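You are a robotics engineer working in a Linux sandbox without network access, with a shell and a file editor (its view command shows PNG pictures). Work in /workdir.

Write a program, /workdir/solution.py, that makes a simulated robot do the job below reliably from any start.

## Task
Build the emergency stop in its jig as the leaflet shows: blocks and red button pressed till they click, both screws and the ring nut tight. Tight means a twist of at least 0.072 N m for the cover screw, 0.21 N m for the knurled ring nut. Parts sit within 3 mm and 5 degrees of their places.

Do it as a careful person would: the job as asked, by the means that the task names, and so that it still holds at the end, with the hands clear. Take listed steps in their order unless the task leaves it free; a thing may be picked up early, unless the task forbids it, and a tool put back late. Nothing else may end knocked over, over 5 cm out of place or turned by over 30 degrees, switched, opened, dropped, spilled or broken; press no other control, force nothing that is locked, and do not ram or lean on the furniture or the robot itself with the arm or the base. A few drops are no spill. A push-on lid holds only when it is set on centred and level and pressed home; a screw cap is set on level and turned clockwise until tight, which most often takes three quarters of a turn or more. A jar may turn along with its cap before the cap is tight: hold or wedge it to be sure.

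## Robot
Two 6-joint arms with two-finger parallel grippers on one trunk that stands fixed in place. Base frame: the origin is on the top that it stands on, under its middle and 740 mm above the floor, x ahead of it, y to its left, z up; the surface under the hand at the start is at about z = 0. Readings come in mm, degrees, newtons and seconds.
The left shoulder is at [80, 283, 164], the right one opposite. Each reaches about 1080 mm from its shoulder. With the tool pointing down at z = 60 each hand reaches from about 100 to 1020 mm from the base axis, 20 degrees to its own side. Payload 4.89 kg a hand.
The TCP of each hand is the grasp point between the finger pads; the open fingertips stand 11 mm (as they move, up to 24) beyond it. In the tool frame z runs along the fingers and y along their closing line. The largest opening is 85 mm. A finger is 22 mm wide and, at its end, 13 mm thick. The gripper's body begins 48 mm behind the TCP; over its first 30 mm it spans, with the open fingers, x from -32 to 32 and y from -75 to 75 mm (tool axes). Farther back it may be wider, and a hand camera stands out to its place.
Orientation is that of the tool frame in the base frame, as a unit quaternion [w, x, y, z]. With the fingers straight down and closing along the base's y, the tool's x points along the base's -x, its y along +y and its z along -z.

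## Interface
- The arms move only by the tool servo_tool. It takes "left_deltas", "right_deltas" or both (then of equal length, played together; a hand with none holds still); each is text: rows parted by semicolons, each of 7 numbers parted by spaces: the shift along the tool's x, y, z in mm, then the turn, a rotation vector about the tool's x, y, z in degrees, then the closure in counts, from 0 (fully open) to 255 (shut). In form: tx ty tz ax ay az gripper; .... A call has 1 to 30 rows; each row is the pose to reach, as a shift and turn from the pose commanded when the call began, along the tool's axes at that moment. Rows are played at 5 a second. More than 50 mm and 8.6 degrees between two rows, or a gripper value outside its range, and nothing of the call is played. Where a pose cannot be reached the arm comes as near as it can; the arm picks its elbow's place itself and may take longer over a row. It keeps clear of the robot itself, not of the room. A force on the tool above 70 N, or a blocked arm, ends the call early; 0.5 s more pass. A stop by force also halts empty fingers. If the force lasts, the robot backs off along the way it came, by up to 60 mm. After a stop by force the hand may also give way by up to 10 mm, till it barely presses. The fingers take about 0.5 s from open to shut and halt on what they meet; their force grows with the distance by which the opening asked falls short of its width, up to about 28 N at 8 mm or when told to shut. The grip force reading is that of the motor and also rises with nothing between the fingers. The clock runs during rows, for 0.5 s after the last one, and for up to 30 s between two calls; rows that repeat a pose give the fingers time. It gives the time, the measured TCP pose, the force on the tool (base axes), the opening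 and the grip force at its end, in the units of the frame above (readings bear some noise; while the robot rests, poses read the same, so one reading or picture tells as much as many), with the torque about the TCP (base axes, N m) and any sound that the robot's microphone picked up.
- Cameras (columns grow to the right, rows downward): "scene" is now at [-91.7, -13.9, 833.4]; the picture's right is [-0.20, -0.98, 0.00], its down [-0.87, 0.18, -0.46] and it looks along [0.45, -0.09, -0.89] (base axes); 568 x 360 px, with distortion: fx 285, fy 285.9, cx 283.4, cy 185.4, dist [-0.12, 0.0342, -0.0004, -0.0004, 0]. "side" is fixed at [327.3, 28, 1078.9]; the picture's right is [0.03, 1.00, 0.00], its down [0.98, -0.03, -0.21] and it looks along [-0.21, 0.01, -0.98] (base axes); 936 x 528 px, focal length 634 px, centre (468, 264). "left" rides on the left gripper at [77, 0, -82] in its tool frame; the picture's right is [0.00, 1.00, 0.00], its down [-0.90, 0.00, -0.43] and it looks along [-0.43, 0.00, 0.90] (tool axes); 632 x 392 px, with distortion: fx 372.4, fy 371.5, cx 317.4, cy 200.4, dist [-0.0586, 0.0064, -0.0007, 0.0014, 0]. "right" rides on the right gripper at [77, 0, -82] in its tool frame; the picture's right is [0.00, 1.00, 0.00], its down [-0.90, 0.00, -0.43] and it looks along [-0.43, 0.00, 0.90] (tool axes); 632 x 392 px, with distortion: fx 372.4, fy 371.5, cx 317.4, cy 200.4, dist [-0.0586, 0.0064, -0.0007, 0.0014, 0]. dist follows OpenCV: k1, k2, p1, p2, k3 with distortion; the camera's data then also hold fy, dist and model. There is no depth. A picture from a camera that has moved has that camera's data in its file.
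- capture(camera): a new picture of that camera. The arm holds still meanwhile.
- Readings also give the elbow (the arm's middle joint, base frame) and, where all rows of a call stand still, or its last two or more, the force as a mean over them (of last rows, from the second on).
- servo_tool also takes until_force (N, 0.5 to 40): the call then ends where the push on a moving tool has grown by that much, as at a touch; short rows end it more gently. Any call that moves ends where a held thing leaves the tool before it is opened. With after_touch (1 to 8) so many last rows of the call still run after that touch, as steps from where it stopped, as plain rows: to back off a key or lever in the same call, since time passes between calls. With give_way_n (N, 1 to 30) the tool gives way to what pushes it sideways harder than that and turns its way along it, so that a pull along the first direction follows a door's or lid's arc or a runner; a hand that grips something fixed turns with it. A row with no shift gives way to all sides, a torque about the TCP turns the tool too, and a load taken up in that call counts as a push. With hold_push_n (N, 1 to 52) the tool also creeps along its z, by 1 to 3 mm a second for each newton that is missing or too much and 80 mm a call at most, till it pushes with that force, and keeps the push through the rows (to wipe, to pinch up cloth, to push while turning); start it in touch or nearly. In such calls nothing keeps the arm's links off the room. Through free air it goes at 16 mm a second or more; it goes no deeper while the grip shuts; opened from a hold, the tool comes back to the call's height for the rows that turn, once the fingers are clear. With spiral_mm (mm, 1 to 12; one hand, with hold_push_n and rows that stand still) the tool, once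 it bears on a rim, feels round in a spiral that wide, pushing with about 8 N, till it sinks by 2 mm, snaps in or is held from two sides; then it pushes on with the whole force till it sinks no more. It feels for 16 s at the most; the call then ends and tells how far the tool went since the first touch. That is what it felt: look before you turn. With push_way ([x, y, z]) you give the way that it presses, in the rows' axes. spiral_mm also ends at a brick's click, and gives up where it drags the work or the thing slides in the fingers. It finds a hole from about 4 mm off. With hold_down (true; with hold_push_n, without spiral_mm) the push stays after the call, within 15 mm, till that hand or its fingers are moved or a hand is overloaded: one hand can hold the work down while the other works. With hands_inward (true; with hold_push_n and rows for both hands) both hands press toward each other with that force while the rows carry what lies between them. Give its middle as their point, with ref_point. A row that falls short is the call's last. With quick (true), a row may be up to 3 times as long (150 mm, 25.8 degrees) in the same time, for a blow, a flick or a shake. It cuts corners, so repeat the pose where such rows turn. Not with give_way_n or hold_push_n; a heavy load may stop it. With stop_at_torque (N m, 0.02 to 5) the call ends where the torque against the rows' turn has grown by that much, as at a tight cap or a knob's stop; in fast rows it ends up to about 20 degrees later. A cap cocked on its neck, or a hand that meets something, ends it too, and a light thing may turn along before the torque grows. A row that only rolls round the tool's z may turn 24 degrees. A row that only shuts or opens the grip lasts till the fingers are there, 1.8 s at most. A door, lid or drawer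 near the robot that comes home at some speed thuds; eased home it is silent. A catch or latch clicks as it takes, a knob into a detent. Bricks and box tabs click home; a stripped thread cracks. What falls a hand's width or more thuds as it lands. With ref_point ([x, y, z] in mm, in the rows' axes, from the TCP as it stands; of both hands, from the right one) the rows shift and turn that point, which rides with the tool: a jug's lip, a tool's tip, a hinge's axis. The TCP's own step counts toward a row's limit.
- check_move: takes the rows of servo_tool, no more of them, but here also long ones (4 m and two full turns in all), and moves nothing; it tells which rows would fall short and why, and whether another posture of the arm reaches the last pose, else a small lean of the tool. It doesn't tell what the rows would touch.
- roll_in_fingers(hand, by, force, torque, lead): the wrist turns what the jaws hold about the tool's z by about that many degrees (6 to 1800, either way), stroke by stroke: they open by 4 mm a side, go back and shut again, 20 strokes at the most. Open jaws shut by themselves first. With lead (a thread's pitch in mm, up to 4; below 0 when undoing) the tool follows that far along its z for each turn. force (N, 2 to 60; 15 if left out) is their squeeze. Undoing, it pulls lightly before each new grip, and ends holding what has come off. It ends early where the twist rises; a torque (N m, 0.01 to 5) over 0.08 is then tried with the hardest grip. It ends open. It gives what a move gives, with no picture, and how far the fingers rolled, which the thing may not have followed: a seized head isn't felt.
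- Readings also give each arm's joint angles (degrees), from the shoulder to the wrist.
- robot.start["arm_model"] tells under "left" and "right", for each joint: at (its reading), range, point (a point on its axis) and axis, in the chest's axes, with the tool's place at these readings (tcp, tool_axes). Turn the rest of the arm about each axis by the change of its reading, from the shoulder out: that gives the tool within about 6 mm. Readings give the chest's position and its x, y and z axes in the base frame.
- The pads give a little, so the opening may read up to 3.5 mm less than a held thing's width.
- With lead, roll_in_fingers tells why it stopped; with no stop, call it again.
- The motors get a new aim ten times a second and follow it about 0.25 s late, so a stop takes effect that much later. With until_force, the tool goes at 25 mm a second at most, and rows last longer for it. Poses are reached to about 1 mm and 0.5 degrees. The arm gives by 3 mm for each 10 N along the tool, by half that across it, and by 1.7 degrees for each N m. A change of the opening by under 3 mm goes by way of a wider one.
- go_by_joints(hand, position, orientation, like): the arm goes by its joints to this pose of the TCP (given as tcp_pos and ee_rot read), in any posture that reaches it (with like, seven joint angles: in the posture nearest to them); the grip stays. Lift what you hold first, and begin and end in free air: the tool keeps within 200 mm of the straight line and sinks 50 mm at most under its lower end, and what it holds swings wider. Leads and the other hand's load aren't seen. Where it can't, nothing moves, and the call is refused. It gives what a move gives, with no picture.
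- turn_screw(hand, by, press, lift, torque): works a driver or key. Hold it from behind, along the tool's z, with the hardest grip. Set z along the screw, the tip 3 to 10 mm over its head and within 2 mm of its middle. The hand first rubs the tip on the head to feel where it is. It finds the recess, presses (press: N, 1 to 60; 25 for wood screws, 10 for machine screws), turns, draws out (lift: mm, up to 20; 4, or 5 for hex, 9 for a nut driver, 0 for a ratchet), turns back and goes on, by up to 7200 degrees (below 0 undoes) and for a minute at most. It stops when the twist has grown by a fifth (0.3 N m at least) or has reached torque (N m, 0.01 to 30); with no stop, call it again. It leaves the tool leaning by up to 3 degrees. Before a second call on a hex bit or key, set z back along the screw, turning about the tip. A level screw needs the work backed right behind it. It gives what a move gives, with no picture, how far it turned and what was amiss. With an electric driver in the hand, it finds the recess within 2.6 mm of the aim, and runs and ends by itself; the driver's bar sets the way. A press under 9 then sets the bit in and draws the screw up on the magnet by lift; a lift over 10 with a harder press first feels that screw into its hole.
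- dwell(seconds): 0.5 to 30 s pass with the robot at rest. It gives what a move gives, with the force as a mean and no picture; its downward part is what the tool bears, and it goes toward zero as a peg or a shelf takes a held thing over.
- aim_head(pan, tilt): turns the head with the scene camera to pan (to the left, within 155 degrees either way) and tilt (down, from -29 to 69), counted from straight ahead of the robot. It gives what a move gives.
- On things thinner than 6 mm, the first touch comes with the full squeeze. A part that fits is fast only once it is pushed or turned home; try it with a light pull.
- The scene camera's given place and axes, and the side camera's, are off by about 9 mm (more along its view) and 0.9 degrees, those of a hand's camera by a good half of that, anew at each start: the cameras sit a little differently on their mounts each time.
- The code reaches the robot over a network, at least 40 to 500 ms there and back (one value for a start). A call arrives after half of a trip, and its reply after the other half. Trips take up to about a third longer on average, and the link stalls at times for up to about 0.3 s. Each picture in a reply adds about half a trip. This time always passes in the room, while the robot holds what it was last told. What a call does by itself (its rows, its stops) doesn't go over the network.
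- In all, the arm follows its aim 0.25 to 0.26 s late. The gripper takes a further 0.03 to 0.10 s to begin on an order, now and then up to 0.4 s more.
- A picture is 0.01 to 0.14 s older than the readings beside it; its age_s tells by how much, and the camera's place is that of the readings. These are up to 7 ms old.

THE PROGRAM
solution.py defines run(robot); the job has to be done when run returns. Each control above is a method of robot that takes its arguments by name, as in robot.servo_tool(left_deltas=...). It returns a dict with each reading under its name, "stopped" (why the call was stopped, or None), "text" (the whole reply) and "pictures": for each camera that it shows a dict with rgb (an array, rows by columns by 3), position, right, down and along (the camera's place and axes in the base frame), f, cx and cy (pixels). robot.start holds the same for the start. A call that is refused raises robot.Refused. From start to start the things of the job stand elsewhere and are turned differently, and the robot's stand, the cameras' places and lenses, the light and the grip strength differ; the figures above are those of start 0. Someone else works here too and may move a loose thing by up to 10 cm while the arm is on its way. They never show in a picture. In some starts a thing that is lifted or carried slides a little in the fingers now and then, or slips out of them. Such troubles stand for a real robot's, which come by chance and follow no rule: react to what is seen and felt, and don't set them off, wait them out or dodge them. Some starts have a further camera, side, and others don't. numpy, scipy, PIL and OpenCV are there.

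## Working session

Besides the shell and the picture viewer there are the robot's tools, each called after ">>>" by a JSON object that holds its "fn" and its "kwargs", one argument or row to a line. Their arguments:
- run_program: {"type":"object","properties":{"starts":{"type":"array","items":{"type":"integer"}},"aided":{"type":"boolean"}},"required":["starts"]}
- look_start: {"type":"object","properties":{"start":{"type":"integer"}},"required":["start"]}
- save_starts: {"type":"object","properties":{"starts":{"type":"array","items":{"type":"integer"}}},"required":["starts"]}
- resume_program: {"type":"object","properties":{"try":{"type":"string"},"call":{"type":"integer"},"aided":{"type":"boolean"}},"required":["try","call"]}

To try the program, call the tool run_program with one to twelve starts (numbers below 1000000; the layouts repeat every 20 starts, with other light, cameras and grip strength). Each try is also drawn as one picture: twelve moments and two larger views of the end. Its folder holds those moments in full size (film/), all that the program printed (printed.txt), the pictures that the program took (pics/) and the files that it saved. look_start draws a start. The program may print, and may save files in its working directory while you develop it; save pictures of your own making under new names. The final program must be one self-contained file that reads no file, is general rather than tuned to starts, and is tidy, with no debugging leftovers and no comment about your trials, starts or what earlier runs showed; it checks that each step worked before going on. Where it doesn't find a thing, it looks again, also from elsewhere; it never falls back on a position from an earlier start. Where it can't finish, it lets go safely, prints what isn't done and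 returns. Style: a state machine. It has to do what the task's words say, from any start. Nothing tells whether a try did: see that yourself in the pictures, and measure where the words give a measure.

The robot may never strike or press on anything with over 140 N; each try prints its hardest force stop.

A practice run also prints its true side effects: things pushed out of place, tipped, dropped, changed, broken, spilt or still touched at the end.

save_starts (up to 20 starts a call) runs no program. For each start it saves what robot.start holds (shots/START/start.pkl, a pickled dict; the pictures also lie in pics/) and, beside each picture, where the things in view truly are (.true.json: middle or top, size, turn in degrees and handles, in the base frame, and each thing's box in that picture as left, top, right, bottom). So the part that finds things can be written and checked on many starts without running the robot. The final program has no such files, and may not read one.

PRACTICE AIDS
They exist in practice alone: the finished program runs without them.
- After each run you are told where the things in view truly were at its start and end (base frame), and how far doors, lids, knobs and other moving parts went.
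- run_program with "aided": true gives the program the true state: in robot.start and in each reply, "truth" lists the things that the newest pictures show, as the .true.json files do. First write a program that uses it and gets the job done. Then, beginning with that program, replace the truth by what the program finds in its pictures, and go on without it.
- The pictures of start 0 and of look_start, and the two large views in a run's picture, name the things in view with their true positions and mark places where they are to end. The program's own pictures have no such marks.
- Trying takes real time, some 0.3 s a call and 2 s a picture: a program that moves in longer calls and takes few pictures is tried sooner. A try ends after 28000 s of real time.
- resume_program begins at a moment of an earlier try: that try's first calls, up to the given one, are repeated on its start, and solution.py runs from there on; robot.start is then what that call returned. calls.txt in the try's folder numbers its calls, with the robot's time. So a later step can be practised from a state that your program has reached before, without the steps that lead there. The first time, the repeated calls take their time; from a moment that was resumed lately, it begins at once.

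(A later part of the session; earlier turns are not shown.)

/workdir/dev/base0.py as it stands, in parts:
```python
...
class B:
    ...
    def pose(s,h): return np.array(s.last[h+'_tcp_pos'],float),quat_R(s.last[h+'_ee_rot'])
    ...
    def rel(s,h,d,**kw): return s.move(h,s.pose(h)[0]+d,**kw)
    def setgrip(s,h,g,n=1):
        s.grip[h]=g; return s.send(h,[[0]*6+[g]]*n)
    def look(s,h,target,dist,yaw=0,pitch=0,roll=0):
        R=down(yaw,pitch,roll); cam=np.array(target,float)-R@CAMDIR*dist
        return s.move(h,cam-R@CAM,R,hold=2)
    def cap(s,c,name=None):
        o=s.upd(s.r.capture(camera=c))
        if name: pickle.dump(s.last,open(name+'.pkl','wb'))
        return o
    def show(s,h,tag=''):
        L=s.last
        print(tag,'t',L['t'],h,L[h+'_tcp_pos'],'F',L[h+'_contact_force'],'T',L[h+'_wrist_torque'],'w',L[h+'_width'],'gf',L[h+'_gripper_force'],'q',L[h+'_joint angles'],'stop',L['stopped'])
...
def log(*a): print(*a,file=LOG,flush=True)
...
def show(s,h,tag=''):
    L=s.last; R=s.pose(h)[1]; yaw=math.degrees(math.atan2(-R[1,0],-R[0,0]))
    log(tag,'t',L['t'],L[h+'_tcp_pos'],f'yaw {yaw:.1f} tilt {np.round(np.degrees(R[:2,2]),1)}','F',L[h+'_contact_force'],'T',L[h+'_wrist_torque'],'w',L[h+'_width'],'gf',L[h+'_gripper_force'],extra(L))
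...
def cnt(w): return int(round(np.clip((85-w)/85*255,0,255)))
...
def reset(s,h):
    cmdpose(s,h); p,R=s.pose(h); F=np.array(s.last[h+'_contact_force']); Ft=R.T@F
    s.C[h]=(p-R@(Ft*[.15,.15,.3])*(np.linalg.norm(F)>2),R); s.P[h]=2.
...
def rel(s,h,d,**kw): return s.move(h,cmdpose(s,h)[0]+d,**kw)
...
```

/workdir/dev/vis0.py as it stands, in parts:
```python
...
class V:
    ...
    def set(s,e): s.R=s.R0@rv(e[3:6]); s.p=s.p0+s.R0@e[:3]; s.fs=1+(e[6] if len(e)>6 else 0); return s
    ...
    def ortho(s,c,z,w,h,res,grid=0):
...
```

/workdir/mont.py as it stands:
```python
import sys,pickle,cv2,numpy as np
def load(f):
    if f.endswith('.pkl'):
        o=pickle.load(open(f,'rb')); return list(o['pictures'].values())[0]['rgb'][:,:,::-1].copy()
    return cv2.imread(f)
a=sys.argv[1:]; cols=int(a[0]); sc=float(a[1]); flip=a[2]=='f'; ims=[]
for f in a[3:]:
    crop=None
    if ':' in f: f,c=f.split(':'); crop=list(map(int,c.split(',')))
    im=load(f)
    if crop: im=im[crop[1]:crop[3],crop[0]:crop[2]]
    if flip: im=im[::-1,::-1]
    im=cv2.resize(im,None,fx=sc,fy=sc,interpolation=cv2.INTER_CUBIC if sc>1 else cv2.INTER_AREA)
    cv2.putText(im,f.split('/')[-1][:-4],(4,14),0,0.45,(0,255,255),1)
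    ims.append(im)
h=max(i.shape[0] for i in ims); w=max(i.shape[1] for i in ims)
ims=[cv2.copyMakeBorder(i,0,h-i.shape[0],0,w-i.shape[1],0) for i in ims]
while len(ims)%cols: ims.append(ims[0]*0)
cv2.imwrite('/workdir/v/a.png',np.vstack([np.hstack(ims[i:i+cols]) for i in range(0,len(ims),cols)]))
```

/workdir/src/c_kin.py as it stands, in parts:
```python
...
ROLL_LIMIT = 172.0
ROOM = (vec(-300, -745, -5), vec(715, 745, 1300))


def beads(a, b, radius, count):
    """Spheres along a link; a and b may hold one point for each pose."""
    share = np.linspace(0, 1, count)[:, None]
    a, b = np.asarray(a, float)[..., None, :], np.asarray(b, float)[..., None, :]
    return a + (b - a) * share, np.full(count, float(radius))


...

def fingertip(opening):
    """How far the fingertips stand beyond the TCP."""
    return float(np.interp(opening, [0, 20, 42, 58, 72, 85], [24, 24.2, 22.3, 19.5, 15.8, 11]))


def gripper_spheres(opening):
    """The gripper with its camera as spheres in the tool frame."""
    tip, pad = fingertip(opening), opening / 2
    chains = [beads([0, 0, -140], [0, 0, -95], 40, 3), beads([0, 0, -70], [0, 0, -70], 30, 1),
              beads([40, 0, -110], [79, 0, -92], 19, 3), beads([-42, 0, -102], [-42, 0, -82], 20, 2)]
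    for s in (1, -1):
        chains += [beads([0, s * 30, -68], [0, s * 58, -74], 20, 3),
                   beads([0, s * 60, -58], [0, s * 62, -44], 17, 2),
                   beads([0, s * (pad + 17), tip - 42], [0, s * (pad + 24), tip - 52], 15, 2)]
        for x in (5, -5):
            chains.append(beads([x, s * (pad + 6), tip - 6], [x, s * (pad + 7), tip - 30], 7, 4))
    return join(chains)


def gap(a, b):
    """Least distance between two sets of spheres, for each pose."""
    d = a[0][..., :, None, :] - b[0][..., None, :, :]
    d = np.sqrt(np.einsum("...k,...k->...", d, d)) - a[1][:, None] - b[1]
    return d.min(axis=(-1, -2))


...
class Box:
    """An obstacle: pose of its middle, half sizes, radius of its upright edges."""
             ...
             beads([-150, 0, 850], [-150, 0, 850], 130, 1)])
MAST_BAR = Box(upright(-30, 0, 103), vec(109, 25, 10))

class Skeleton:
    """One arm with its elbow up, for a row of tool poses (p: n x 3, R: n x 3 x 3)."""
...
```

```bash
cd /workdir && cat runs/028_start6/log.txt | cut -c1-300; tail -2 runs/028_start6/calls.txt;  python3 mont.py 4 .75 n runs/028_start6/b?.pkl
```

```text
 t 644.9 [95.4, -246.3, 121.6] yaw -90.2 tilt [0.  0.2] F [-0.3, -0.1, -0.6] T [0.01, 0.01, 0.02] w 55.9 gf 0.1 
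[([95.0, -245.0, 38.0], 90.0, 0)]
 t 650.9 [94.8, -245.1, 63.6] yaw -90.1 tilt [-0.1 -0.2] F [-0.8, 0.7, -0.3] T [0.02, 0.0, 0.0] w 55.9 gf 0.0 
grip t 653.2 [95.0, -245.2, 63.6] yaw -90.1 tilt [-0.1  0.2] F [0.1, -0.4, 0.7] T [-0.01, -0.02, 0.0] w 39.8 gf 30.5 
[([95.0, -245.0, 38.0], 90.0, 1)]
 t 655.4 [95.1, -244.5, 143.0] yaw -90.1 tilt [-0.1  0.2] F [-0.1, -0.5, -0.5] T [-0.01, -0.01, 0.01] w 39.8 gf 30.9 
[([95.0, -244.0, 118.0], 90.0, 1)]
 t 660.8 [130.0, 50.0, 129.8] yaw -90.0 tilt [-0.2  0. ] F [0.3, 0.5, 0.8] T [-0.02, 0.0, 0.01] w 39.8 gf 30.6 
[([130.0, 50.0, 105.0], 90.0, 1)] [([130.0, 50.0, 55.0], -90.0, 0)]
 t 663.8 [131.1, 50.6, 123.1] yaw -90.0 tilt [0. 0.] F [-0.2, 0.5, 1.1] T [-0.02, -0.02, -0.03] w 39.8 gf 30.9 stopped in row 10 (left hand): the force on the tool changed by as much as was asked; the commanded pose now lies on the row's line, as far along as the tool got
[([131.0, 51.0, 98.0], 90.0, 1)]
 t 664.9 [131.1, 50.5, 123.1] yaw -89.8 tilt [-0.   0.2] F [0.4, 0.5, 3.2] T [0.01, 0.02, -0.01] w 39.8 gf 31.1 
[([131.0, 51.0, 98.0], 90.0, 2)]
 t 665.8 [131.3, 49.9, 123.1] yaw -89.8 tilt [-0.   0.2] F [0.4, 1.2, 6.1] T [0.08, -0.02, 0.01] w 39.8 gf 30.8 
[([132.0, 50.0, 98.0], 90.0, 2)]
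 t 666.8 [131.3, 49.7, 123.0] yaw -89.8 tilt [0.1 0.1] F [-1.1, 1.1, 8.3] T [0.09, 0.03, 0.02] w 39.8 gf 30.5 
[([132.0, 50.0, 98.0], 90.0, 2)]
 t 667.7 [131.1, 49.4, 122.9] yaw -89.9 tilt [0.2 0.1] F [-0.6, 2.2, 11.3] T [0.1, -0.06, -0.01] w 39.8 gf 30.8 
[([131.0, 50.0, 98.0], 90.0, 2)]
 t 668.6 [130.6, 49.4, 118.2] yaw -89.9 tilt [-0.2  0.1] F [-1.1, 0.0, 0.7] T [0.01, 0.06, 0.0] w 39.8 gf 30.8 
[([131.0, 50.0, 93.0], 90.0, 1)]
 t 669.5 [130.6, 49.6, 117.4] yaw -90.0 tilt [-0.1  0.1] F [-0.7, 0.2, -0.1] T [0.03, 0.07, 0.03] w 39.8 gf 31.1 
[([131.0, 50.0, 92.0], 90.0, 1)]
 t 670.4 [130.3, 50.1, 116.4] yaw -89.8 tilt [-0.1 -0.1] F [-0.7, -1.6, -0.3] T [0.0, 0.04, -0.02] w 39.8 gf 31.4 
[([131.0, 51.0, 91.0], 90.0, 1)]
 t 671.3 [130.2, 50.3, 115.2] yaw -90.0 tilt [-0.2  0. ] F [-0.3, 0.2, 0.2] T [-0.03, 0.03, 0.0] w 39.8 gf 30.8 
[([130.0, 51.0, 90.0], 90.0, 1)]
 t 672.2 [130.9, 50.3, 114.3] yaw -89.8 tilt [-0.2 -0. ] F [-1.3, -1.4, -0.8] T [-0.06, 0.03, 0.01] w 39.8 gf 30.9 
[([131.0, 50.0, 89.0], 90.0, 1)]
 t 673.2 [131.1, 50.0, 113.2] yaw -89.8 tilt [-0.2 -0. ] F [-1.1, 0.1, 0.2] T [-0.05, 0.05, 0.0] w 39.8 gf 30.4 
[([131.0, 50.0, 88.0], 90.0, 1)]
 t 674.1 [130.6, 50.0, 112.2] yaw -90.0 tilt [-0.2  0. ] F [-2.1, 0.0, 0.7] T [0.01, 0.07, -0.03] w 39.8 gf 30.4 
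[([131.0, 50.0, 87.0], 90.0, 1)]
 t 675.0 [130.5, 49.9, 111.9] yaw -90.0 tilt [-0.2  0. ] F [-1.6, 0.1, 1.0] T [0.0, 0.11, -0.02] w 39.8 gf 30.6 
[([131.0, 50.0, 87.0], 90.0, 1)]
 t 675.9 [130.9, 50.0, 111.6] yaw -90.0 tilt [-0.3  0. ] F [-1.9, -0.6, 5.4] T [0.04, 0.17, 0.03] w 39.8 gf 30.8 
[([131.0, 50.0, 86.0], 90.0, 1)]
 t 676.9 [130.8, 49.9, 111.6] yaw -90.0 tilt [-0.2  0.1] F [-1.2, -0.1, 5.8] T [0.05, 0.07, -0.01] w 39.8 gf 30.2 
[([131.0, 50.0, 86.0], 90.0, 1)]
393 676.9 s servo_tool
394 677.0 s capture
```

View /workdir/v/a.png

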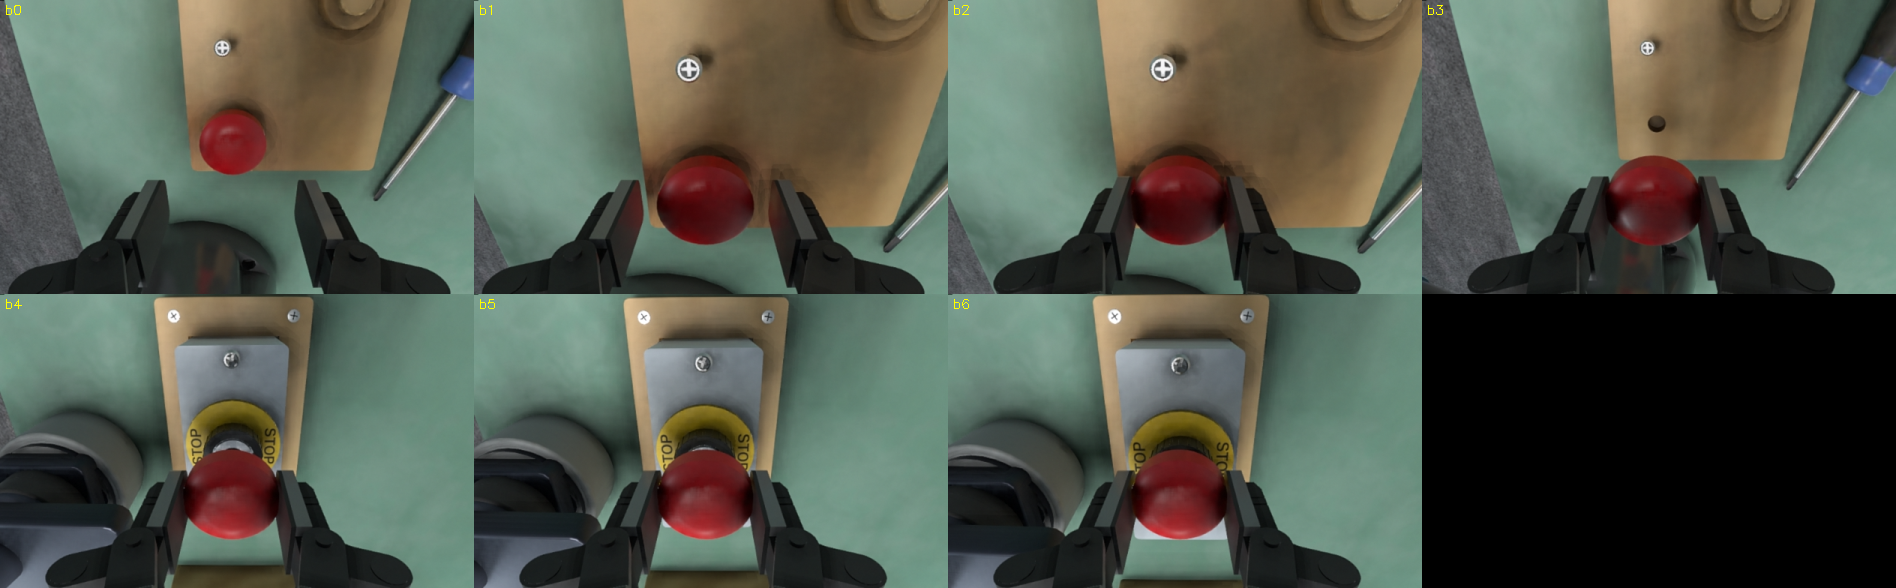

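```bash
cd /workdir && cat > dev/x1.py <<'EOF'
def T(o,n): return [(t['centre'],t['yaw'],t['tilt']) for t in o.get('truth',[]) if n in t['name']]
def run(robot):
    b=B(robot); h='left'; b.grip[h]=255; reset(b,h)
    for i in range(14):
        o=b.rel(h,[0,0,-1]); b.show(h); log(T(o,'button'))
        if o[h+'_contact_force'][2]>32: break
    b.cap(h,'b6')
    b.setgrip(h,cnt(56),3); b.rel(h,[0,0,40]); log(T(b.cap(h,'b7'),'button'))
    b.look(h,[130,50,80],170,yaw=180,pitch=40); b.cap(h,'b8')
EOF
cat dev/base0.py dev/x1.py > solution.py
```

```text
(no output)
```

>>> {"fn": "resume_program", "kwargs": {
  "try": "028_start6",
  "call": 394,
  "aided": true
}}

```text
start 6: the program ran to its end; ended at 697 s after 20 calls; force stops 0; side effects: none; picture: runs/029_start6/film.png
truly, at the start (base frame, mm): switch cover middle [268.0, 245.0, 25.0], turned 172.0 degrees; legend ring middle [158.0, -165.0, 44.0], turned -90.0 degrees; contact block middle [226.0, 78.0, 21.0], turned -53.0 degrees; contact block middle [278.0, 158.0, 21.0], turned 64.0 degrees; terminal block middle [302.0, -1.0, 20.0], turned -77.0 degrees; knurled ring nut middle [157.0, -239.0, 36.0], turned 103.0 degrees; mushroom button middle [95.0, -245.0, 38.0], turned 90.0 degrees; leaflet middle [514.0, 145.0, 133.0], turned -77.0 degrees; cross screwdriver middle [253.0, -224.0, 15.0], turned -110.0 degrees; switch case middle [130.0, 49.0, 20.0], turned -90.0 degrees
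truly, at the end (base frame, mm): switch cover middle [131.0, 49.0, 55.0], turned -90.0 degrees; legend ring middle [131.0, 51.0, 66.0], turned -90.0 degrees; cover screw middle [130.0, 99.0, 46.0], turned 70.0 degrees; cover screw middle [90.0, -190.0, 27.0], turned 90.0 degrees; knurled ring nut middle [131.0, 49.0, 73.0], turned 91.0 degrees; mushroom button middle [131.0, 49.0, 85.0], turned 90.0 degrees; switch case middle [130.0, 48.0, 20.0], turned -90.0 degrees; cross screwdriver middle [253.0, -224.0, 15.0], turned -110.0 degrees; leaflet middle [514.0, 145.0, 133.0], turned -77.0 degrees
```

```bash
cd /workdir && cat runs/029_start6/log.txt | cut -c1-300; tail -2 runs/029_start6/calls.txt;  python3 mont.py 3 1 n runs/029_start6/b?.pkl
```

```text
 t 678.0 [130.4, 50.0, 110.4] yaw -89.9 tilt [-0.4  0.1] F [-0.3, 1.9, 9.2] T [0.09, 0.24, -0.01] w 39.9 gf 30.6 heard: snap
[([130.0, 50.0, 85.0], 90.0, 1)]
 t 678.9 [130.5, 49.9, 110.4] yaw -89.9 tilt [-0.6  0.1] F [-3.4, 1.8, 8.1] T [0.06, 0.29, 0.07] w 39.9 gf 30.6 
[([131.0, 50.0, 85.0], 90.0, 1)]
 t 679.8 [130.5, 49.9, 110.4] yaw -89.8 tilt [-0.6  0.1] F [-4.4, 1.0, 12.1] T [0.06, 0.29, 0.02] w 39.9 gf 30.8 
[([131.0, 50.0, 85.0], 90.0, 0)]
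 t 680.7 [130.6, 49.9, 110.4] yaw -89.8 tilt [-0.6  0.1] F [-4.8, 2.0, 14.2] T [0.07, 0.33, 0.02] w 39.9 gf 30.9 
[([131.0, 50.0, 85.0], 90.0, 0)]
 t 681.6 [130.6, 49.9, 110.3] yaw -89.8 tilt [-0.6  0.1] F [-5.9, 3.2, 18.2] T [0.11, 0.33, 0.0] w 39.9 gf 30.7 
[([131.0, 50.0, 85.0], 90.0, 0)]
 t 682.5 [130.5, 49.8, 110.2] yaw -89.8 tilt [-0.2  0.1] F [-2.5, 4.9, 20.5] T [0.13, 0.23, 0.01] w 39.9 gf 30.2 
[([131.0, 50.0, 85.0], 90.0, 0)]
 t 683.4 [130.7, 49.3, 109.6] yaw -89.8 tilt [0. 0.] F [-2.9, 5.1, 20.1] T [0.05, 0.13, 0.02] w 39.9 gf 31.1 
[([131.0, 50.0, 85.0], 90.0, 0)]
 t 684.3 [130.7, 49.4, 109.3] yaw -90.0 tilt [-0.2  0. ] F [-6.2, 4.0, 22.4] T [0.08, 0.18, 0.03] w 39.9 gf 30.5 
[([131.0, 50.0, 85.0], 90.0, 0)]
 t 685.2 [130.8, 49.4, 109.2] yaw -90.0 tilt [-0.2 -0.2] F [-8.0, 2.7, 23.6] T [0.06, 0.16, 0.03] w 39.9 gf 30.2 
[([131.0, 50.0, 85.0], 90.0, 0)]
 t 686.1 [130.7, 49.4, 109.0] yaw -89.9 tilt [ 0.  -0.2] F [-5.2, 4.2, 25.4] T [0.06, 0.1, -0.02] w 39.9 gf 30.7 
[([131.0, 50.0, 85.0], 90.0, 0)]
 t 686.9 [130.8, 49.2, 107.9] yaw -90.0 tilt [ 0.  -0.2] F [-4.7, 3.7, 27.5] T [0.07, 0.1, 0.02] w 39.9 gf 30.6 
[([131.0, 50.0, 85.0], 90.0, 0)]
 t 687.8 [130.8, 48.8, 107.3] yaw -90.0 tilt [ 0.  -0.2] F [-4.6, 3.5, 27.9] T [0.06, 0.09, 0.0] w 39.9 gf 29.8 
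[([131.0, 50.0, 85.0], 90.0, 0)]
 t 688.8 [130.8, 48.8, 106.4] yaw -90.0 tilt [ 0.  -0.2] F [-4.0, 2.7, 27.2] T [0.09, 0.1, -0.01] w 39.9 gf 30.8 
[([131.0, 50.0, 85.0], 90.0, 0)]
 t 689.7 [130.8, 48.7, 106.4] yaw -90.0 tilt [ 0.  -0.2] F [-4.4, 4.0, 27.3] T [0.09, 0.14, 0.04] w 39.9 gf 30.4 
[([131.0, 50.0, 85.0], 90.0, 0)]
[([131.0, 49.0, 85.0], 90.0, 0)]
413 696.8 s servo_tool
414 697.0 s capture
```

View /workdir/v/a.png

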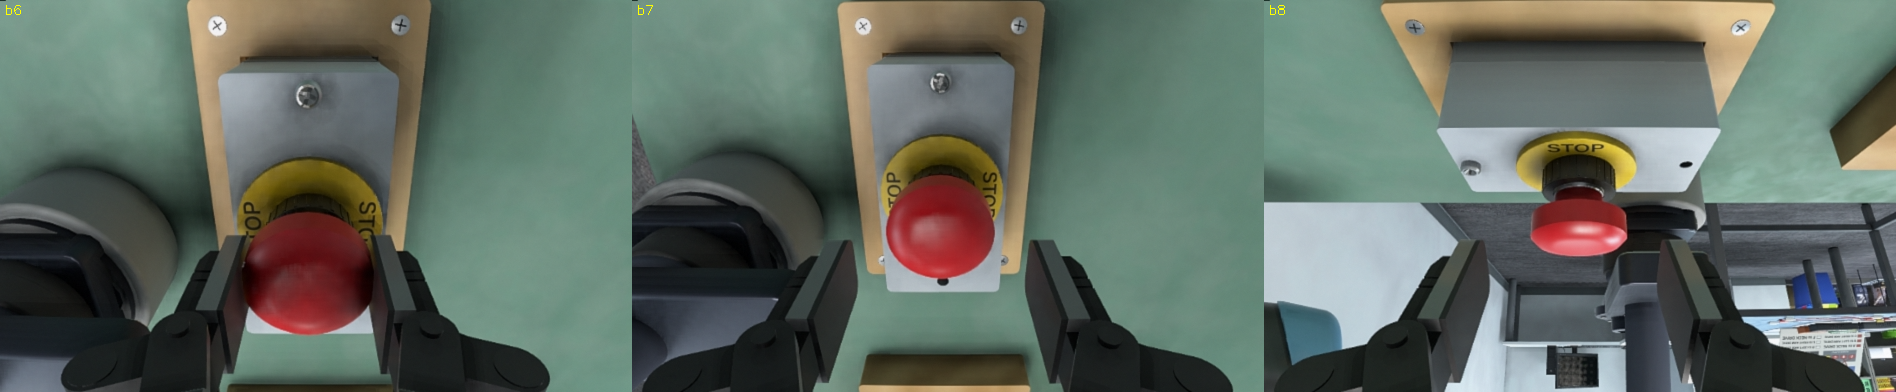

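```bash
cd /workdir; ls -ld --time-style=full-iso runs/02*/ | awk '{print $7,$9}'; python3 mont.py 3 1 n shots/{2,11,16,10,12,14}/pics/000_scene.png; python3 - <<'EOF'
import pickle
st=pickle.load(open('/workdir/shots/2/start.pkl','rb'))
print({k:v for k,v in st.items() if k not in('pictures','text','arm_model')})
print(st['arm_model']['left'])
print({k:v for k,v in st['pictures']['scene'].items() if k!='rgb'})
print({k:v for k,v in st['pictures']['left'].items() if k!='rgb'})
EOF
```

```text
10:47:38.014233755 runs/020_start6/
10:50:11.474240187 runs/021_start6/
10:52:16.546245429 runs/022_start6/
10:55:23.238253254 runs/023_start6/
10:58:01.398259883 runs/024_start6/
11:00:04.030265023 runs/025_start6/
11:02:52.994272104 runs/026_start6/
11:06:19.922280777 runs/027_start6/
11:09:30.922288782 runs/028_start6/
11:11:04.762292715 runs/029_start6/
{'stopped': None, 't': 0.0, 'left_tcp_pos': [565.1, 185.2, 274.4], 'left_ee_rot': [0.0, 0.0, 1.0, 0.0], 'left_contact_force': [0.4, 0.2, 0.1], 'left_wrist_torque': [0.03, 0.01, 0.02], 'left_width': 85.3, 'left_gripper_force': 0.0, 'left_joint angles': [11.0, 7.4, 0.0, 92.8, 100.2, 90.0, 11.0], 'left_elbow': [110.9, 402.1, 584.8], 'right_tcp_pos': [610.6, -363.4, 343.4], 'right_ee_rot': [0.001, 0.0, 1.0, -0.002], 'right_contact_force': [0.8, -0.9, 0.2], 'right_wrist_torque': [0.0, -0.01, -0.01], 'right_width': 84.9, 'right_gripper_force': 0.0, 'right_joint angles': [-8.1, 6.1, 0.0, 84.1, 90.3, 90.2, -8.1], 'right_elbow': [105.5, -420.2, 586.1], 'chest position': [-0.1, -0.0, 164.2], 'chest axes': [[1.0, -0.0002, 0.0], [0.0002, 1.0, 0.0], [0.0, 0.0, 1.0]], 'head pan, tilt': [-7.7, 68.6]}
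{'at': [11.01, 7.39, 0.0, 92.75, 100.16, 89.98, 11.01], 'range': [[-170.0, 170.0], [-95.0, 112.0], [0.0, 0.0], [2.0, 164.0], [-66.0, 273.0], [-170.0, 170.0], [-175.0, 175.0]], 'point': [[60.0, 420.0, 0.0], [33.6, 284.5, 0.0], [33.6, 284.5, 0.0], [112.3, 402.7, 421.5], [491.1, 329.0, 352.5], [466.8, 204.3, 352.5], [565.0, 185.2, 252.5]], 'axis': [[0.0, 0.0, -1.0], [0.191, 0.9816, 0.0], [0.0, 0.0, 0.0], [0.191, 0.9816, 0.0], [-0.191, -0.9816, 0.0], [0.9816, -0.191, 0.0003], [-0.0003, 0.0003, 1.0]], 'slides': [False, False, False, False, False, False, False], 'tcp': [565.0, 185.1, 110.5], 'tool_axes': [[-1.0, 0.0001, -0.0003], [0.0001, 1.0, -0.0003], [0.0003, -0.0003, -1.0]]}
{'position': array([-99.7,  -8. , 826.4]), 'right': array([-0.1334, -0.9911,  0.    ]), 'down': array([-0.9228,  0.1242, -0.3646]), 'along': array([ 0.3614, -0.0486, -0.9312]), 'f': 329.5, 'cx': 283.4, 'cy': 185.4, 'fy': 330.5, 'dist': array([-0.12  ,  0.0342, -0.0004, -0.0004,  0.    ]), 'model': 'radial', 'age_s': 0.037}
{'position': array([488.4, 185. , 355.3]), 'right': array([-0.001,  1.   ,  0.   ]), 'down': array([0.9029, 0.001 , 0.43  ]), 'along': array([ 4.300e-01,  5.000e-04, -9.029e-01]), 'f': 372.4, 'cx': 317.4, 'cy': 200.4, 'fy': 371.5, 'dist': array([-0.0586,  0.0064, -0.0007,  0.0014,  0.    ]), 'model': 'radial', 'age_s': 0.025}
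```

View /workdir/v/a.png

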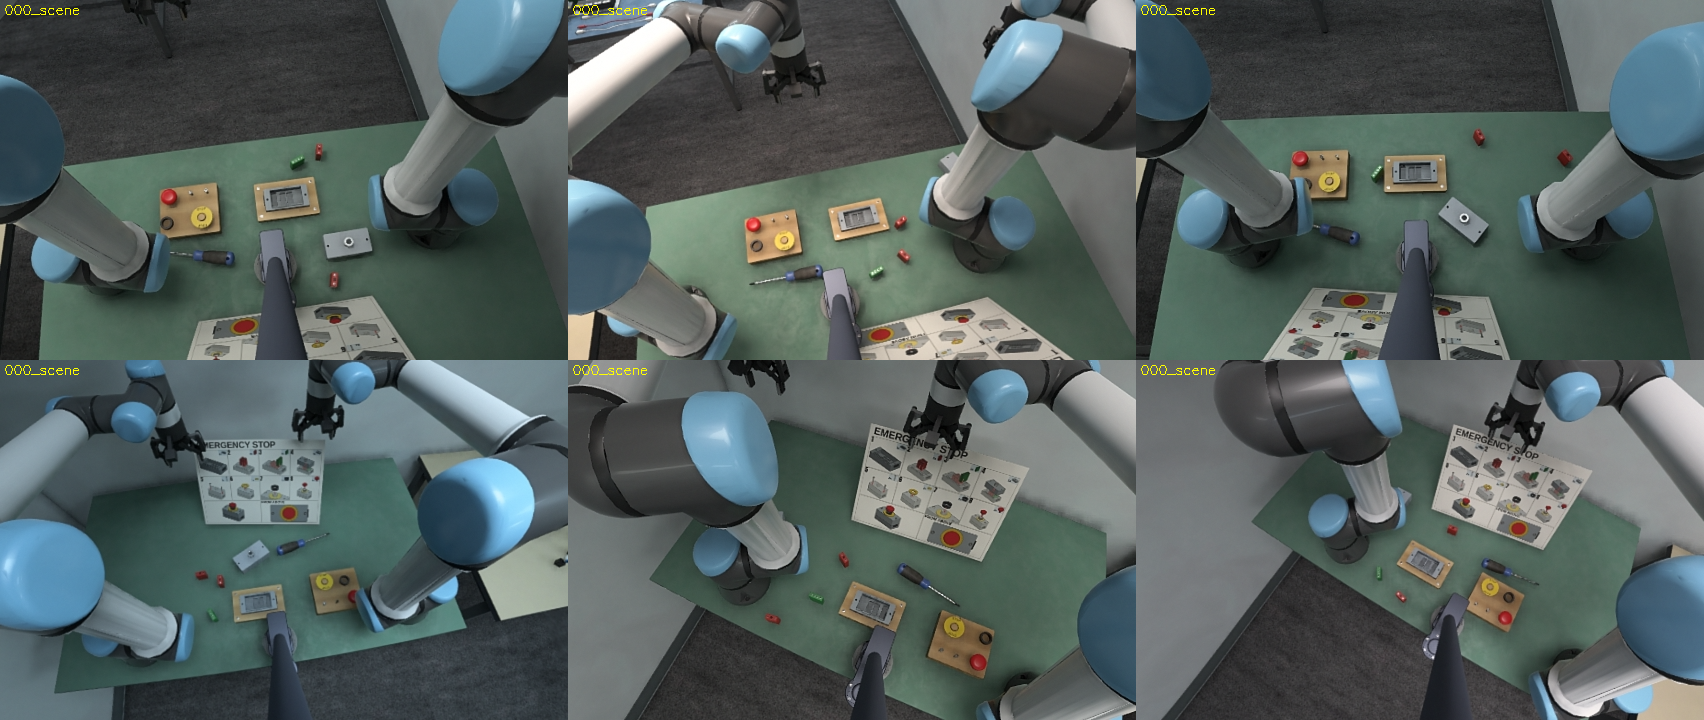

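```bash
cd /workdir && ls runs/004_start6/*.pkl | xargs -n1 basename | tr '\n' ' '; cat > t.py <<'EOF'
import sys; sys.path.insert(0,'dev')
from vis0 import *
e=np.load('dev/e_r4.npy')
import glob
best=[]
for f in sorted(glob.glob('runs/004_start6/[jc]*.pkl')):
    try: v=V(f).set(e)
    except Exception as x: continue
    print(f,v.p)
    best.append((np.hypot(v.p[0]-130,v.p[1]-49)+v.p[2]*.2,f))
f=sorted(best)[0][1]; print(f); v=V(f).set(e)
ims=[v.ortho((130,49),z,170,110,.18,10) for z in (16,30)]
cv2.imwrite('v/a.png',np.hstack(ims))
EOF
python3 t.py
```

```text
c0.pkl c1.pkl c2.pkl c3.pkl gr0.pkl gr1.pkl gr2.pkl gr3.pkl j0.pkl j1.pkl j2.pkl j3.pkl j4.pkl j5.pkl j6.pkl m0.pkl m1.pkl t0.pkl t1.pkl t2.pkl t3.pkl v0.pkl v1.pkl v2.pkl v3.pkl y0.pkl y1.pkl y2.pkl runs/004_start6/c0.pkl [152.262  68.735 181.71 ]
runs/004_start6/c1.pkl [229.146  70.546 188.904]
runs/004_start6/c2.pkl [234.858 -28.93  135.205]
runs/004_start6/c3.pkl [322.023  29.712 133.213]
runs/004_start6/j0.pkl [206.457  56.77  192.333]
runs/004_start6/j1.pkl [218.452 -11.642 208.881]
runs/004_start6/j2.pkl [215.486 125.151 207.857]
runs/004_start6/j3.pkl [196.062 -31.727 198.698]
runs/004_start6/j4.pkl [136.752  48.317 217.286]
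runs/004_start6/j5.pkl [138.457 -61.035 184.062]
runs/004_start6/j6.pkl [ 98.918 -14.712 200.688]
runs/004_start6/j4.pkl
```

View /workdir/v/a.png

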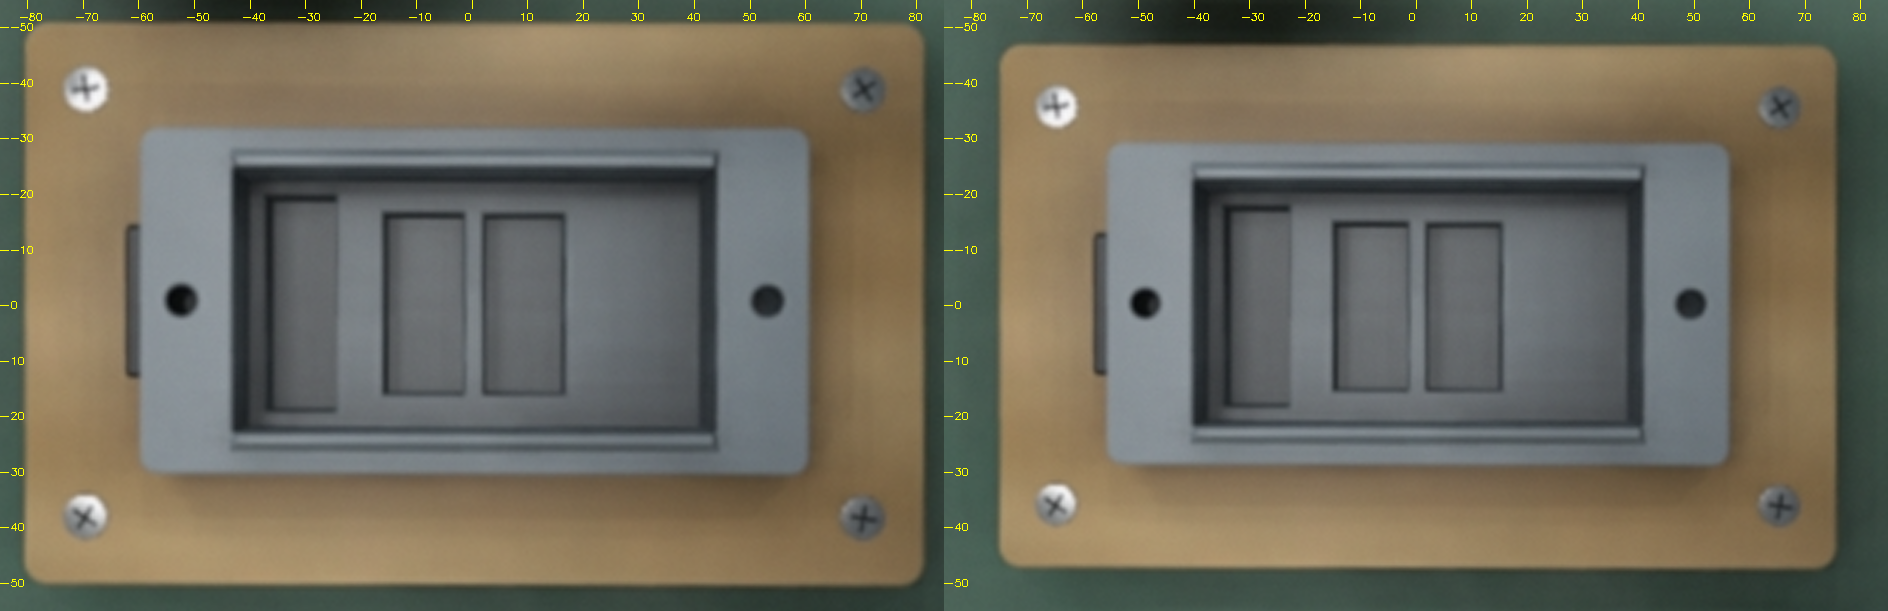

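```bash
cd /workdir && cat > src/a_head.py <<'EOF'
"""Builds an emergency stop in its jig with a two-armed robot.

The job is a state machine (class Job) that follows the leaflet: two contact
blocks, the terminal block, the cover, two screws, the legend ring, the ring
nut and the red button.  Lengths are in mm, angles in degrees, forces in N.
"""
import itertools
import math
from dataclasses import dataclass, field, replace

import cv2
import numpy as np
from scipy.ndimage import gaussian_filter1d
from scipy.sparse.csgraph import dijkstra
from scipy.spatial.transform import Rotation


class Failed(Exception):
    """A step did not work."""


class Blocked(Failed):
    """The arm has no clear way to a pose."""


class Dropped(Failed):
    """The thing in the hand has left it."""


# ---------------------------------------------------------------- geometry

UP = np.array([0.0, 0.0, 1.0])
DOWNWARD = np.diag([-1.0, 1.0, -1.0])


def vec(*values):
    return np.array(values, float)


def norm(v):
    return np.linalg.norm(v, axis=-1)


def unit(v):
    return v / np.maximum(norm(v)[..., None], 1e-9)


def wrap(angle, period=360.0):
    return (angle + period / 2) % period - period / 2


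def bearing(v):
    return math.degrees(math.atan2(v[1], v[0]))


def toward(angle):
    return vec(math.cos(math.radians(angle)), math.sin(math.radians(angle)), 0)


def turn(rotvec):
    return Rotation.from_rotvec(np.array(rotvec, float), degrees=True).as_matrix()


def rotvec_of(matrix):
    return Rotation.from_matrix(matrix).as_rotvec(degrees=True)


def swing(a, b):
    """Rotation vector of the shortest turn from direction a to direction b."""
    axis = np.cross(a, b)
    return unit(axis) * math.degrees(math.atan2(norm(axis), np.dot(a, b)))


@dataclass(eq=False)
class Pose:
    """A rigid placement: origin p and axes R (columns)."""
    p: np.ndarray
    R: np.ndarray

    def __matmul__(self, other):
        return Pose(self.p + self.R @ other.p, self.R @ other.R)

    def inv(self):
        return Pose(-self.R.T @ self.p, self.R.T)

    def apply(self, points):
        return np.asarray(points, float) @ self.R.T + self.p

    def shifted(self, shift):
        return Pose(self.p + shift, self.R)

    def raised(self, height):
        return self.shifted(height * UP)

    def at_height(self, z):
        return self.raised(z - self.p[2])

    def turned(self, rotvec, about=None):
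        """This pose after a turn round a point (its origin if left out), in base axes."""
        about, R = self.p if about is None else about, turn(rotvec)
        return Pose(about + R @ (self.p - about), R @ self.R)

    def angle_to(self, other):
        return float(norm(rotvec_of(self.R.T @ other.R)))

    @property
    def yaw(self):
        return bearing(self.R[:, 0])

    @property
    def tilt(self):
        return math.degrees(math.acos(np.clip(self.R[2, 2], -1, 1)))


def upright(x=0.0, y=0.0, z=0.0, yaw=0.0):
    return Pose(vec(x, y, z), turn([0, 0, yaw]))


def pointing_down(p, yaw=0.0, lean=0.0):
    """A tool pose; lean > 0 swings the fingertips away from the camera."""
    return Pose(np.array(p, float), turn([0, 0, yaw]) @ turn([0, -lean, 0]) @ DOWNWARD)
EOF
cat > src/b_shapes.py <<'EOF'


# ------------------------------------------------------------------ shapes

def beads(a, b, radius, count):
    """Spheres along a link; a and b may hold one point for each pose."""
    share = np.linspace(0, 1, count)[:, None]
    a, b = np.asarray(a, float)[..., None, :], np.asarray(b, float)[..., None, :]
    return a + (b - a) * share, np.full(count, float(radius))


def join(chains):
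    return (np.concatenate([c[0] for c in chains], axis=-2),
            np.concatenate([c[1] for c in chains]))


def gap(a, b):
    """Least distance between two sets of spheres, for each pose."""
    squares = ((a[0] ** 2).sum(-1)[..., :, None] + (b[0] ** 2).sum(-1)[..., None, :]
               - 2 * a[0] @ np.swapaxes(b[0], -1, -2))
    return (np.sqrt(np.maximum(squares, 0)) - a[1][:, None] - b[1]).min(axis=(-1, -2))


@dataclass
class Solid:
    """A box (half sizes hx, hy) or, without hy, a cylinder (radius hx) or a cone
    (radius top at its upper end).  With z0 = z1 it is only an outline on a face."""
    z0: float
    z1: float
    hx: float
    hy: float = None
    x: float = 0.0
    y: float = 0.0
    top: float = None
    colour: str = None
    drawn: bool = True

    @property
    def flat(self):
        return self.z1 == self.z0

    @property
    def middle(self):
        return vec(self.x, self.y, (self.z0 + self.z1) / 2)

    @property
    def radii(self):
        return self.hx, self.hx if self.top is None else self.top

    @property
    def half(self):
        wide = max(self.radii)
        return vec(wide, wide if self.hy is None else self.hy, (self.z1 - self.z0) / 2)

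    def corners(self):
        if self.hy is not None:
            return self.middle + self.half * np.array(list(itertools.product((-1, 1), repeat=3)))
        ring = np.array([toward(a) for a in range(0, 360, 20)])
        return np.vstack([vec(self.x, self.y, z) + r * ring for z, r in zip((self.z0, self.z1), self.radii)])

    def edges(self, eye):
        """Points on the edges and outlines as seen from eye, and the edges' directions."""
        lines, points, along = [], [], []
        levels = [self.z1] if self.flat else [self.z0, self.z1]
        if self.hy is not None:
            signs = np.array([(1, 1), (-1, 1), (-1, -1), (1, -1)])
            ring = [[vec(self.x + sx * self.hx, self.y + sy * self.hy, z) for sx, sy in signs] for z in levels]
            lines += [(level[i - 1], level[i]) for level in ring for i in range(4)]
            lines += [] if self.flat else list(zip(*ring))
        else:
            for z, r in zip(levels, self.radii):
                out = np.array([toward(a) for a in np.arange(0, 360, 360 / int(np.clip(2 * r, 12, 32)))])
                points.append(vec(self.x, self.y, z) + r * out)
                along.append(np.cross(UP, out))
            if not self.flat:
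                (r0, r1), sight = self.radii, eye - self.middle
                ratio = (r0 + (r1 - r0) * (eye[2] - self.z0) / (self.z1 - self.z0)) / max(norm(sight[:2]), 1e-6)
                for side in (1, -1) if abs(ratio) < 0.95 else ():
                    out = toward(bearing(sight) + side * math.degrees(math.acos(ratio)))
                    lines.append((vec(self.x, self.y, self.z0) + r0 * out, vec(self.x, self.y, self.z1) + r1 * out))
        for a, b in lines:
            length = norm(b - a)
            count, trim = int(np.clip(length / 3, 2, 14)), np.clip(2.0 / length, 0.06, 0.3)
            points.append(a + (b - a) * np.linspace(trim, 1 - trim, count)[:, None])
            along.append(np.tile((b - a) / length, (count, 1)))
        return np.vstack(points), np.vstack(along)

    def hides(self, points, eye):
        """Whether the solid stands between each point and the eye."""
        start, way, half = points - self.middle, eye - points, self.half - 0.5
        way = np.where(np.abs(way) < 1e-6, 1e-6, way)
        enter, leave = (-np.sign(way) * half - start) / way, (np.sign(way) * half - start) / way
        if self.hy is None:
            a, b = (way[:, :2] ** 2).sum(1), (way[:, :2] * start[:, :2]).sum(1)
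            root = np.sqrt(np.maximum(b * b - a * ((start[:, :2] ** 2).sum(1) - (min(self.radii) - 0.5) ** 2), 0))
            enter[:, :2], leave[:, :2] = ((-b - root) / a)[:, None], ((-b + root) / a)[:, None]
        return np.maximum(enter.max(1), 0) < leave.min(1)

    def gap(self, centres, radii):
        """Least distance to spheres given in the solid's own frame, for each pose."""
        q = np.abs(centres - self.middle)
        if self.hy is None:
            d = np.stack([norm(q[..., :2]) - self.half[0], q[..., 2] - self.half[2]], axis=-1)
        else:
            d = q - self.half
        return (norm(np.maximum(d, 0)) + np.minimum(d.max(-1), 0) - radii).min(-1)

    def spheres(self):
        radius = max(self.half.min(), 7.0)
        spans = [np.linspace(-1, 1, math.ceil(h / radius * 1.3)) * (h - radius) if h > radius else [0.0]
                 for h in self.half]
        centres = self.middle + np.array(list(itertools.product(*spans)))
        return centres, np.full(len(centres), radius * 1.15)


@dataclass(eq=False)
class Shape:
    """Solids in a frame whose z is up when the thing stands as it is built in."""
    colour: str
    solids: list
    period: float = 180.0     # it looks the same after this turn about z; 0 if round

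    @property
    def bodies(self):
        return [s for s in self.solids if not s.flat]

    def corners(self):
        return np.vstack([s.corners() for s in self.bodies])

    @property
    def middle(self):
        corners = self.corners()
        return (corners.min(0) + corners.max(0)) / 2

    def spheres(self):
        return join([s.spheres() for s in self.bodies])

    def edges(self, eye):
        """The edge points that the shape itself does not hide, and their directions."""
        points, along = map(np.vstack, zip(*[s.edges(eye) for s in self.solids if s.drawn]))
        seen = ~np.any([s.hides(points, eye) for s in self.bodies], axis=0)
        return points[seen], along[seen]

    def carrying(self, other, seat):
        """This shape with another one standing on it, turned by a multiple of 90 degrees."""
        across, added = abs(seat.R[0, 0]) < 0.5, []
        for s in other.solids:
            x, y, z = seat.apply([s.x, s.y, 0])
            s = replace(s, x=x, y=y, z0=s.z0 + z, z1=s.z1 + z)
            added.append(replace(s, hx=s.hy, hy=s.hx) if across and s.hy is not None else s)
        return Shape(self.colour, self.solids + added, self.period)


def mark(z, hx, hy=None, x=0.0, y=0.0, colour=None):
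    return Solid(z, z, hx, hy, x, y, colour=colour)


BOTH = (1, -1)
JIG = Shape("wood", [Solid(0, 18, 80, 50, colour="wood"), Solid(18, 30, 57.5, 29.5, colour="grey", drawn=False)]
            + [mark(18, 3.8, x=69 * sx, y=38 * sy) for sx in BOTH for sy in BOTH])
CASE = Shape("grey", [mark(30, 56, 29, colour="grey"), mark(16, 6.4, 19.4, x=31)]
             + [part for s in BOTH for part in (
                 Solid(18, 30, 8, 29, x=48 * s, drawn=False), Solid(18, 30, 40, 3.5, y=25.5 * s, drawn=False),
                 Solid(30, 34, 40, 1.2, y=23.2 * s, drawn=False), mark(30, 2.7, x=49 * s),
                 mark(16, 7.4, 16.4, x=9 * s))], 360)
TRAY = Shape("wood", [Solid(0, 30, 75, 65, colour="wood")])
CONTACT = Shape("red", [Solid(0, 40, 16, 7, colour="red"), Solid(40, 42, 3, 3)]
                + [mark(40, 2.7, x=10 * s) for s in BOTH])
TERMINAL = Shape("green", [Solid(0, 40, 19, 6, colour="green")]
                 + [mark(40, 2.7, x=x) for x in (-13.5, -4.5, 4.5, 13.5)])
COVER = Shape("grey", [Solid(0, 34, 56, 29, colour="grey"), Solid(34, 50, 10.6, colour="grey"), mark(50, 6.35)]
              + [mark(34, 2.8, x=49 * s) for s in BOTH])
SCREW = Shape("steel", [Solid(0, 40, 2.5, colour="steel"), Solid(40, 44, 4.5, colour="steel")], 0)
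RING = Shape("yellow", [Solid(0, 4, 27, colour="yellow"), mark(4, 11.5, colour="hole")], 0)
NUT = Shape("black", [Solid(0, 11, 16, colour="black"), mark(11, 11.4)], 0)
BUTTON = Shape("red", [Solid(0, 13, 6), Solid(13, 24, 10, colour="red"), Solid(24, 32, 20, colour="red"),
                       Solid(32, 36, 20, top=13, colour="red", drawn=False)], 0)
DRIVER = Shape("blue", [Solid(0, 4, 0.5, top=2.8), Solid(4, 99, 3), Solid(99, 123, 12.6, colour="blue"),
                        Solid(123, 145, 12.6, top=16), Solid(145, 188, 16),
                        Solid(188, 203, 16, top=11, colour="blue")], 0)
LEAFLET = Shape("white", [Solid(0, 297, 2, 210, colour="white")], 360)


@dataclass(eq=False)
class Thing:
    """Something on the bench; pose is None while its place is not known."""
    name: str
    shape: Shape
    pose: Pose = None

    @property
    def middle(self):
        return self.pose.apply(self.shape.middle)

    def gap(self, spheres):
        centres = self.pose.inv().apply(spheres[0])
        return np.min([s.gap(centres, spheres[1]) for s in self.shape.bodies], axis=0)
EOF
python3 - <<'EOF'
s=open('/workdir/src/c_kin.py').read()
a=s.index('def beads'); b=s.index('def fingertip'); s=s[:a]+s[b:]
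a=s.index('def gap(a, b)'); b=s.index('MAST = '); s=s[:a]+s[b:]
s=s.replace("MAST_BAR = Box(upright(-30, 0, 103), vec(109, 25, 10))","MAST_BAR = Solid(93, 113, 109, 25, x=-30)")
s=s.replace("ROOM = (vec(-300, -745, -5), vec(715, 745, 1300))","ROOM = (vec(-300, -745, -100), vec(715, 745, 1300))")
s=s.replace("for s in (1, -1):","for s in BOTH:")
open('/workdir/src/c_kin.py','w').write(s)
EOF
cat > t.py <<'EOF'
for f in ('a_head','b_shapes','c_kin'): exec(open(f'src/{f}.py').read())
BASE={'left':vec(60,420,164),'right':vec(60,-420,164)}
def sk(h,poses): return Skeleton(h,BASE[h],np.array([p.p for p in poses]),np.array([p.R for p in poses]))
u,f,w,g=sk('right',[pointing_down([156.4,-238.8,67.8],90)]).spheres(gripper_spheres(48))
print('wrist-upper',gap(w,u),'w2',gap((w[0][:,:2],w[1][:2]),u),'grip-upper',gap(g,u),gap(g,f))
R=join(sk('right',[pointing_down([302.3,-692.1,450],-50)]).spheres(gripper_spheres(0)))
for p in ([202.7,-140.7,206.2],[167.4,-215.6,88.0],[165.7,-215.9,107.3]):
    print([gap(x,R).round() for x in sk('left',[pointing_down(p,-90)]).spheres(gripper_spheres(48))])
L=sk('left',[pointing_down([260,37,200],-90,45)]).spheres(gripper_spheres(50)); R=sk('right',[pointing_down([260,0,180],90,45)]).spheres(gripper_spheres(33))
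print([[gap(a,b).round()[0] for a in L] for b in R])
EOF
python3 t.py
```

```text
wrist-upper [42.57031915] w2 [51.00719825] grip-upper [21.84887842] [83.71059109]
[array([436.]), array([171.]), array([48.]), array([72.])]
[array([344.]), array([130.]), array([2.]), array([33.])]
[array([353.]), array([124.]), array([-4.]), array([26.])]
[[np.float64(437.0), np.float64(557.0), np.float64(433.0), np.float64(319.0)], [np.float64(513.0), np.float64(523.0), np.float64(360.0), np.float64(283.0)], [np.float64(382.0), np.float64(359.0), np.float64(190.0), np.float64(122.0)], [np.float64(277.0), np.float64(298.0), np.float64(128.0), np.float64(8.0)]]
```

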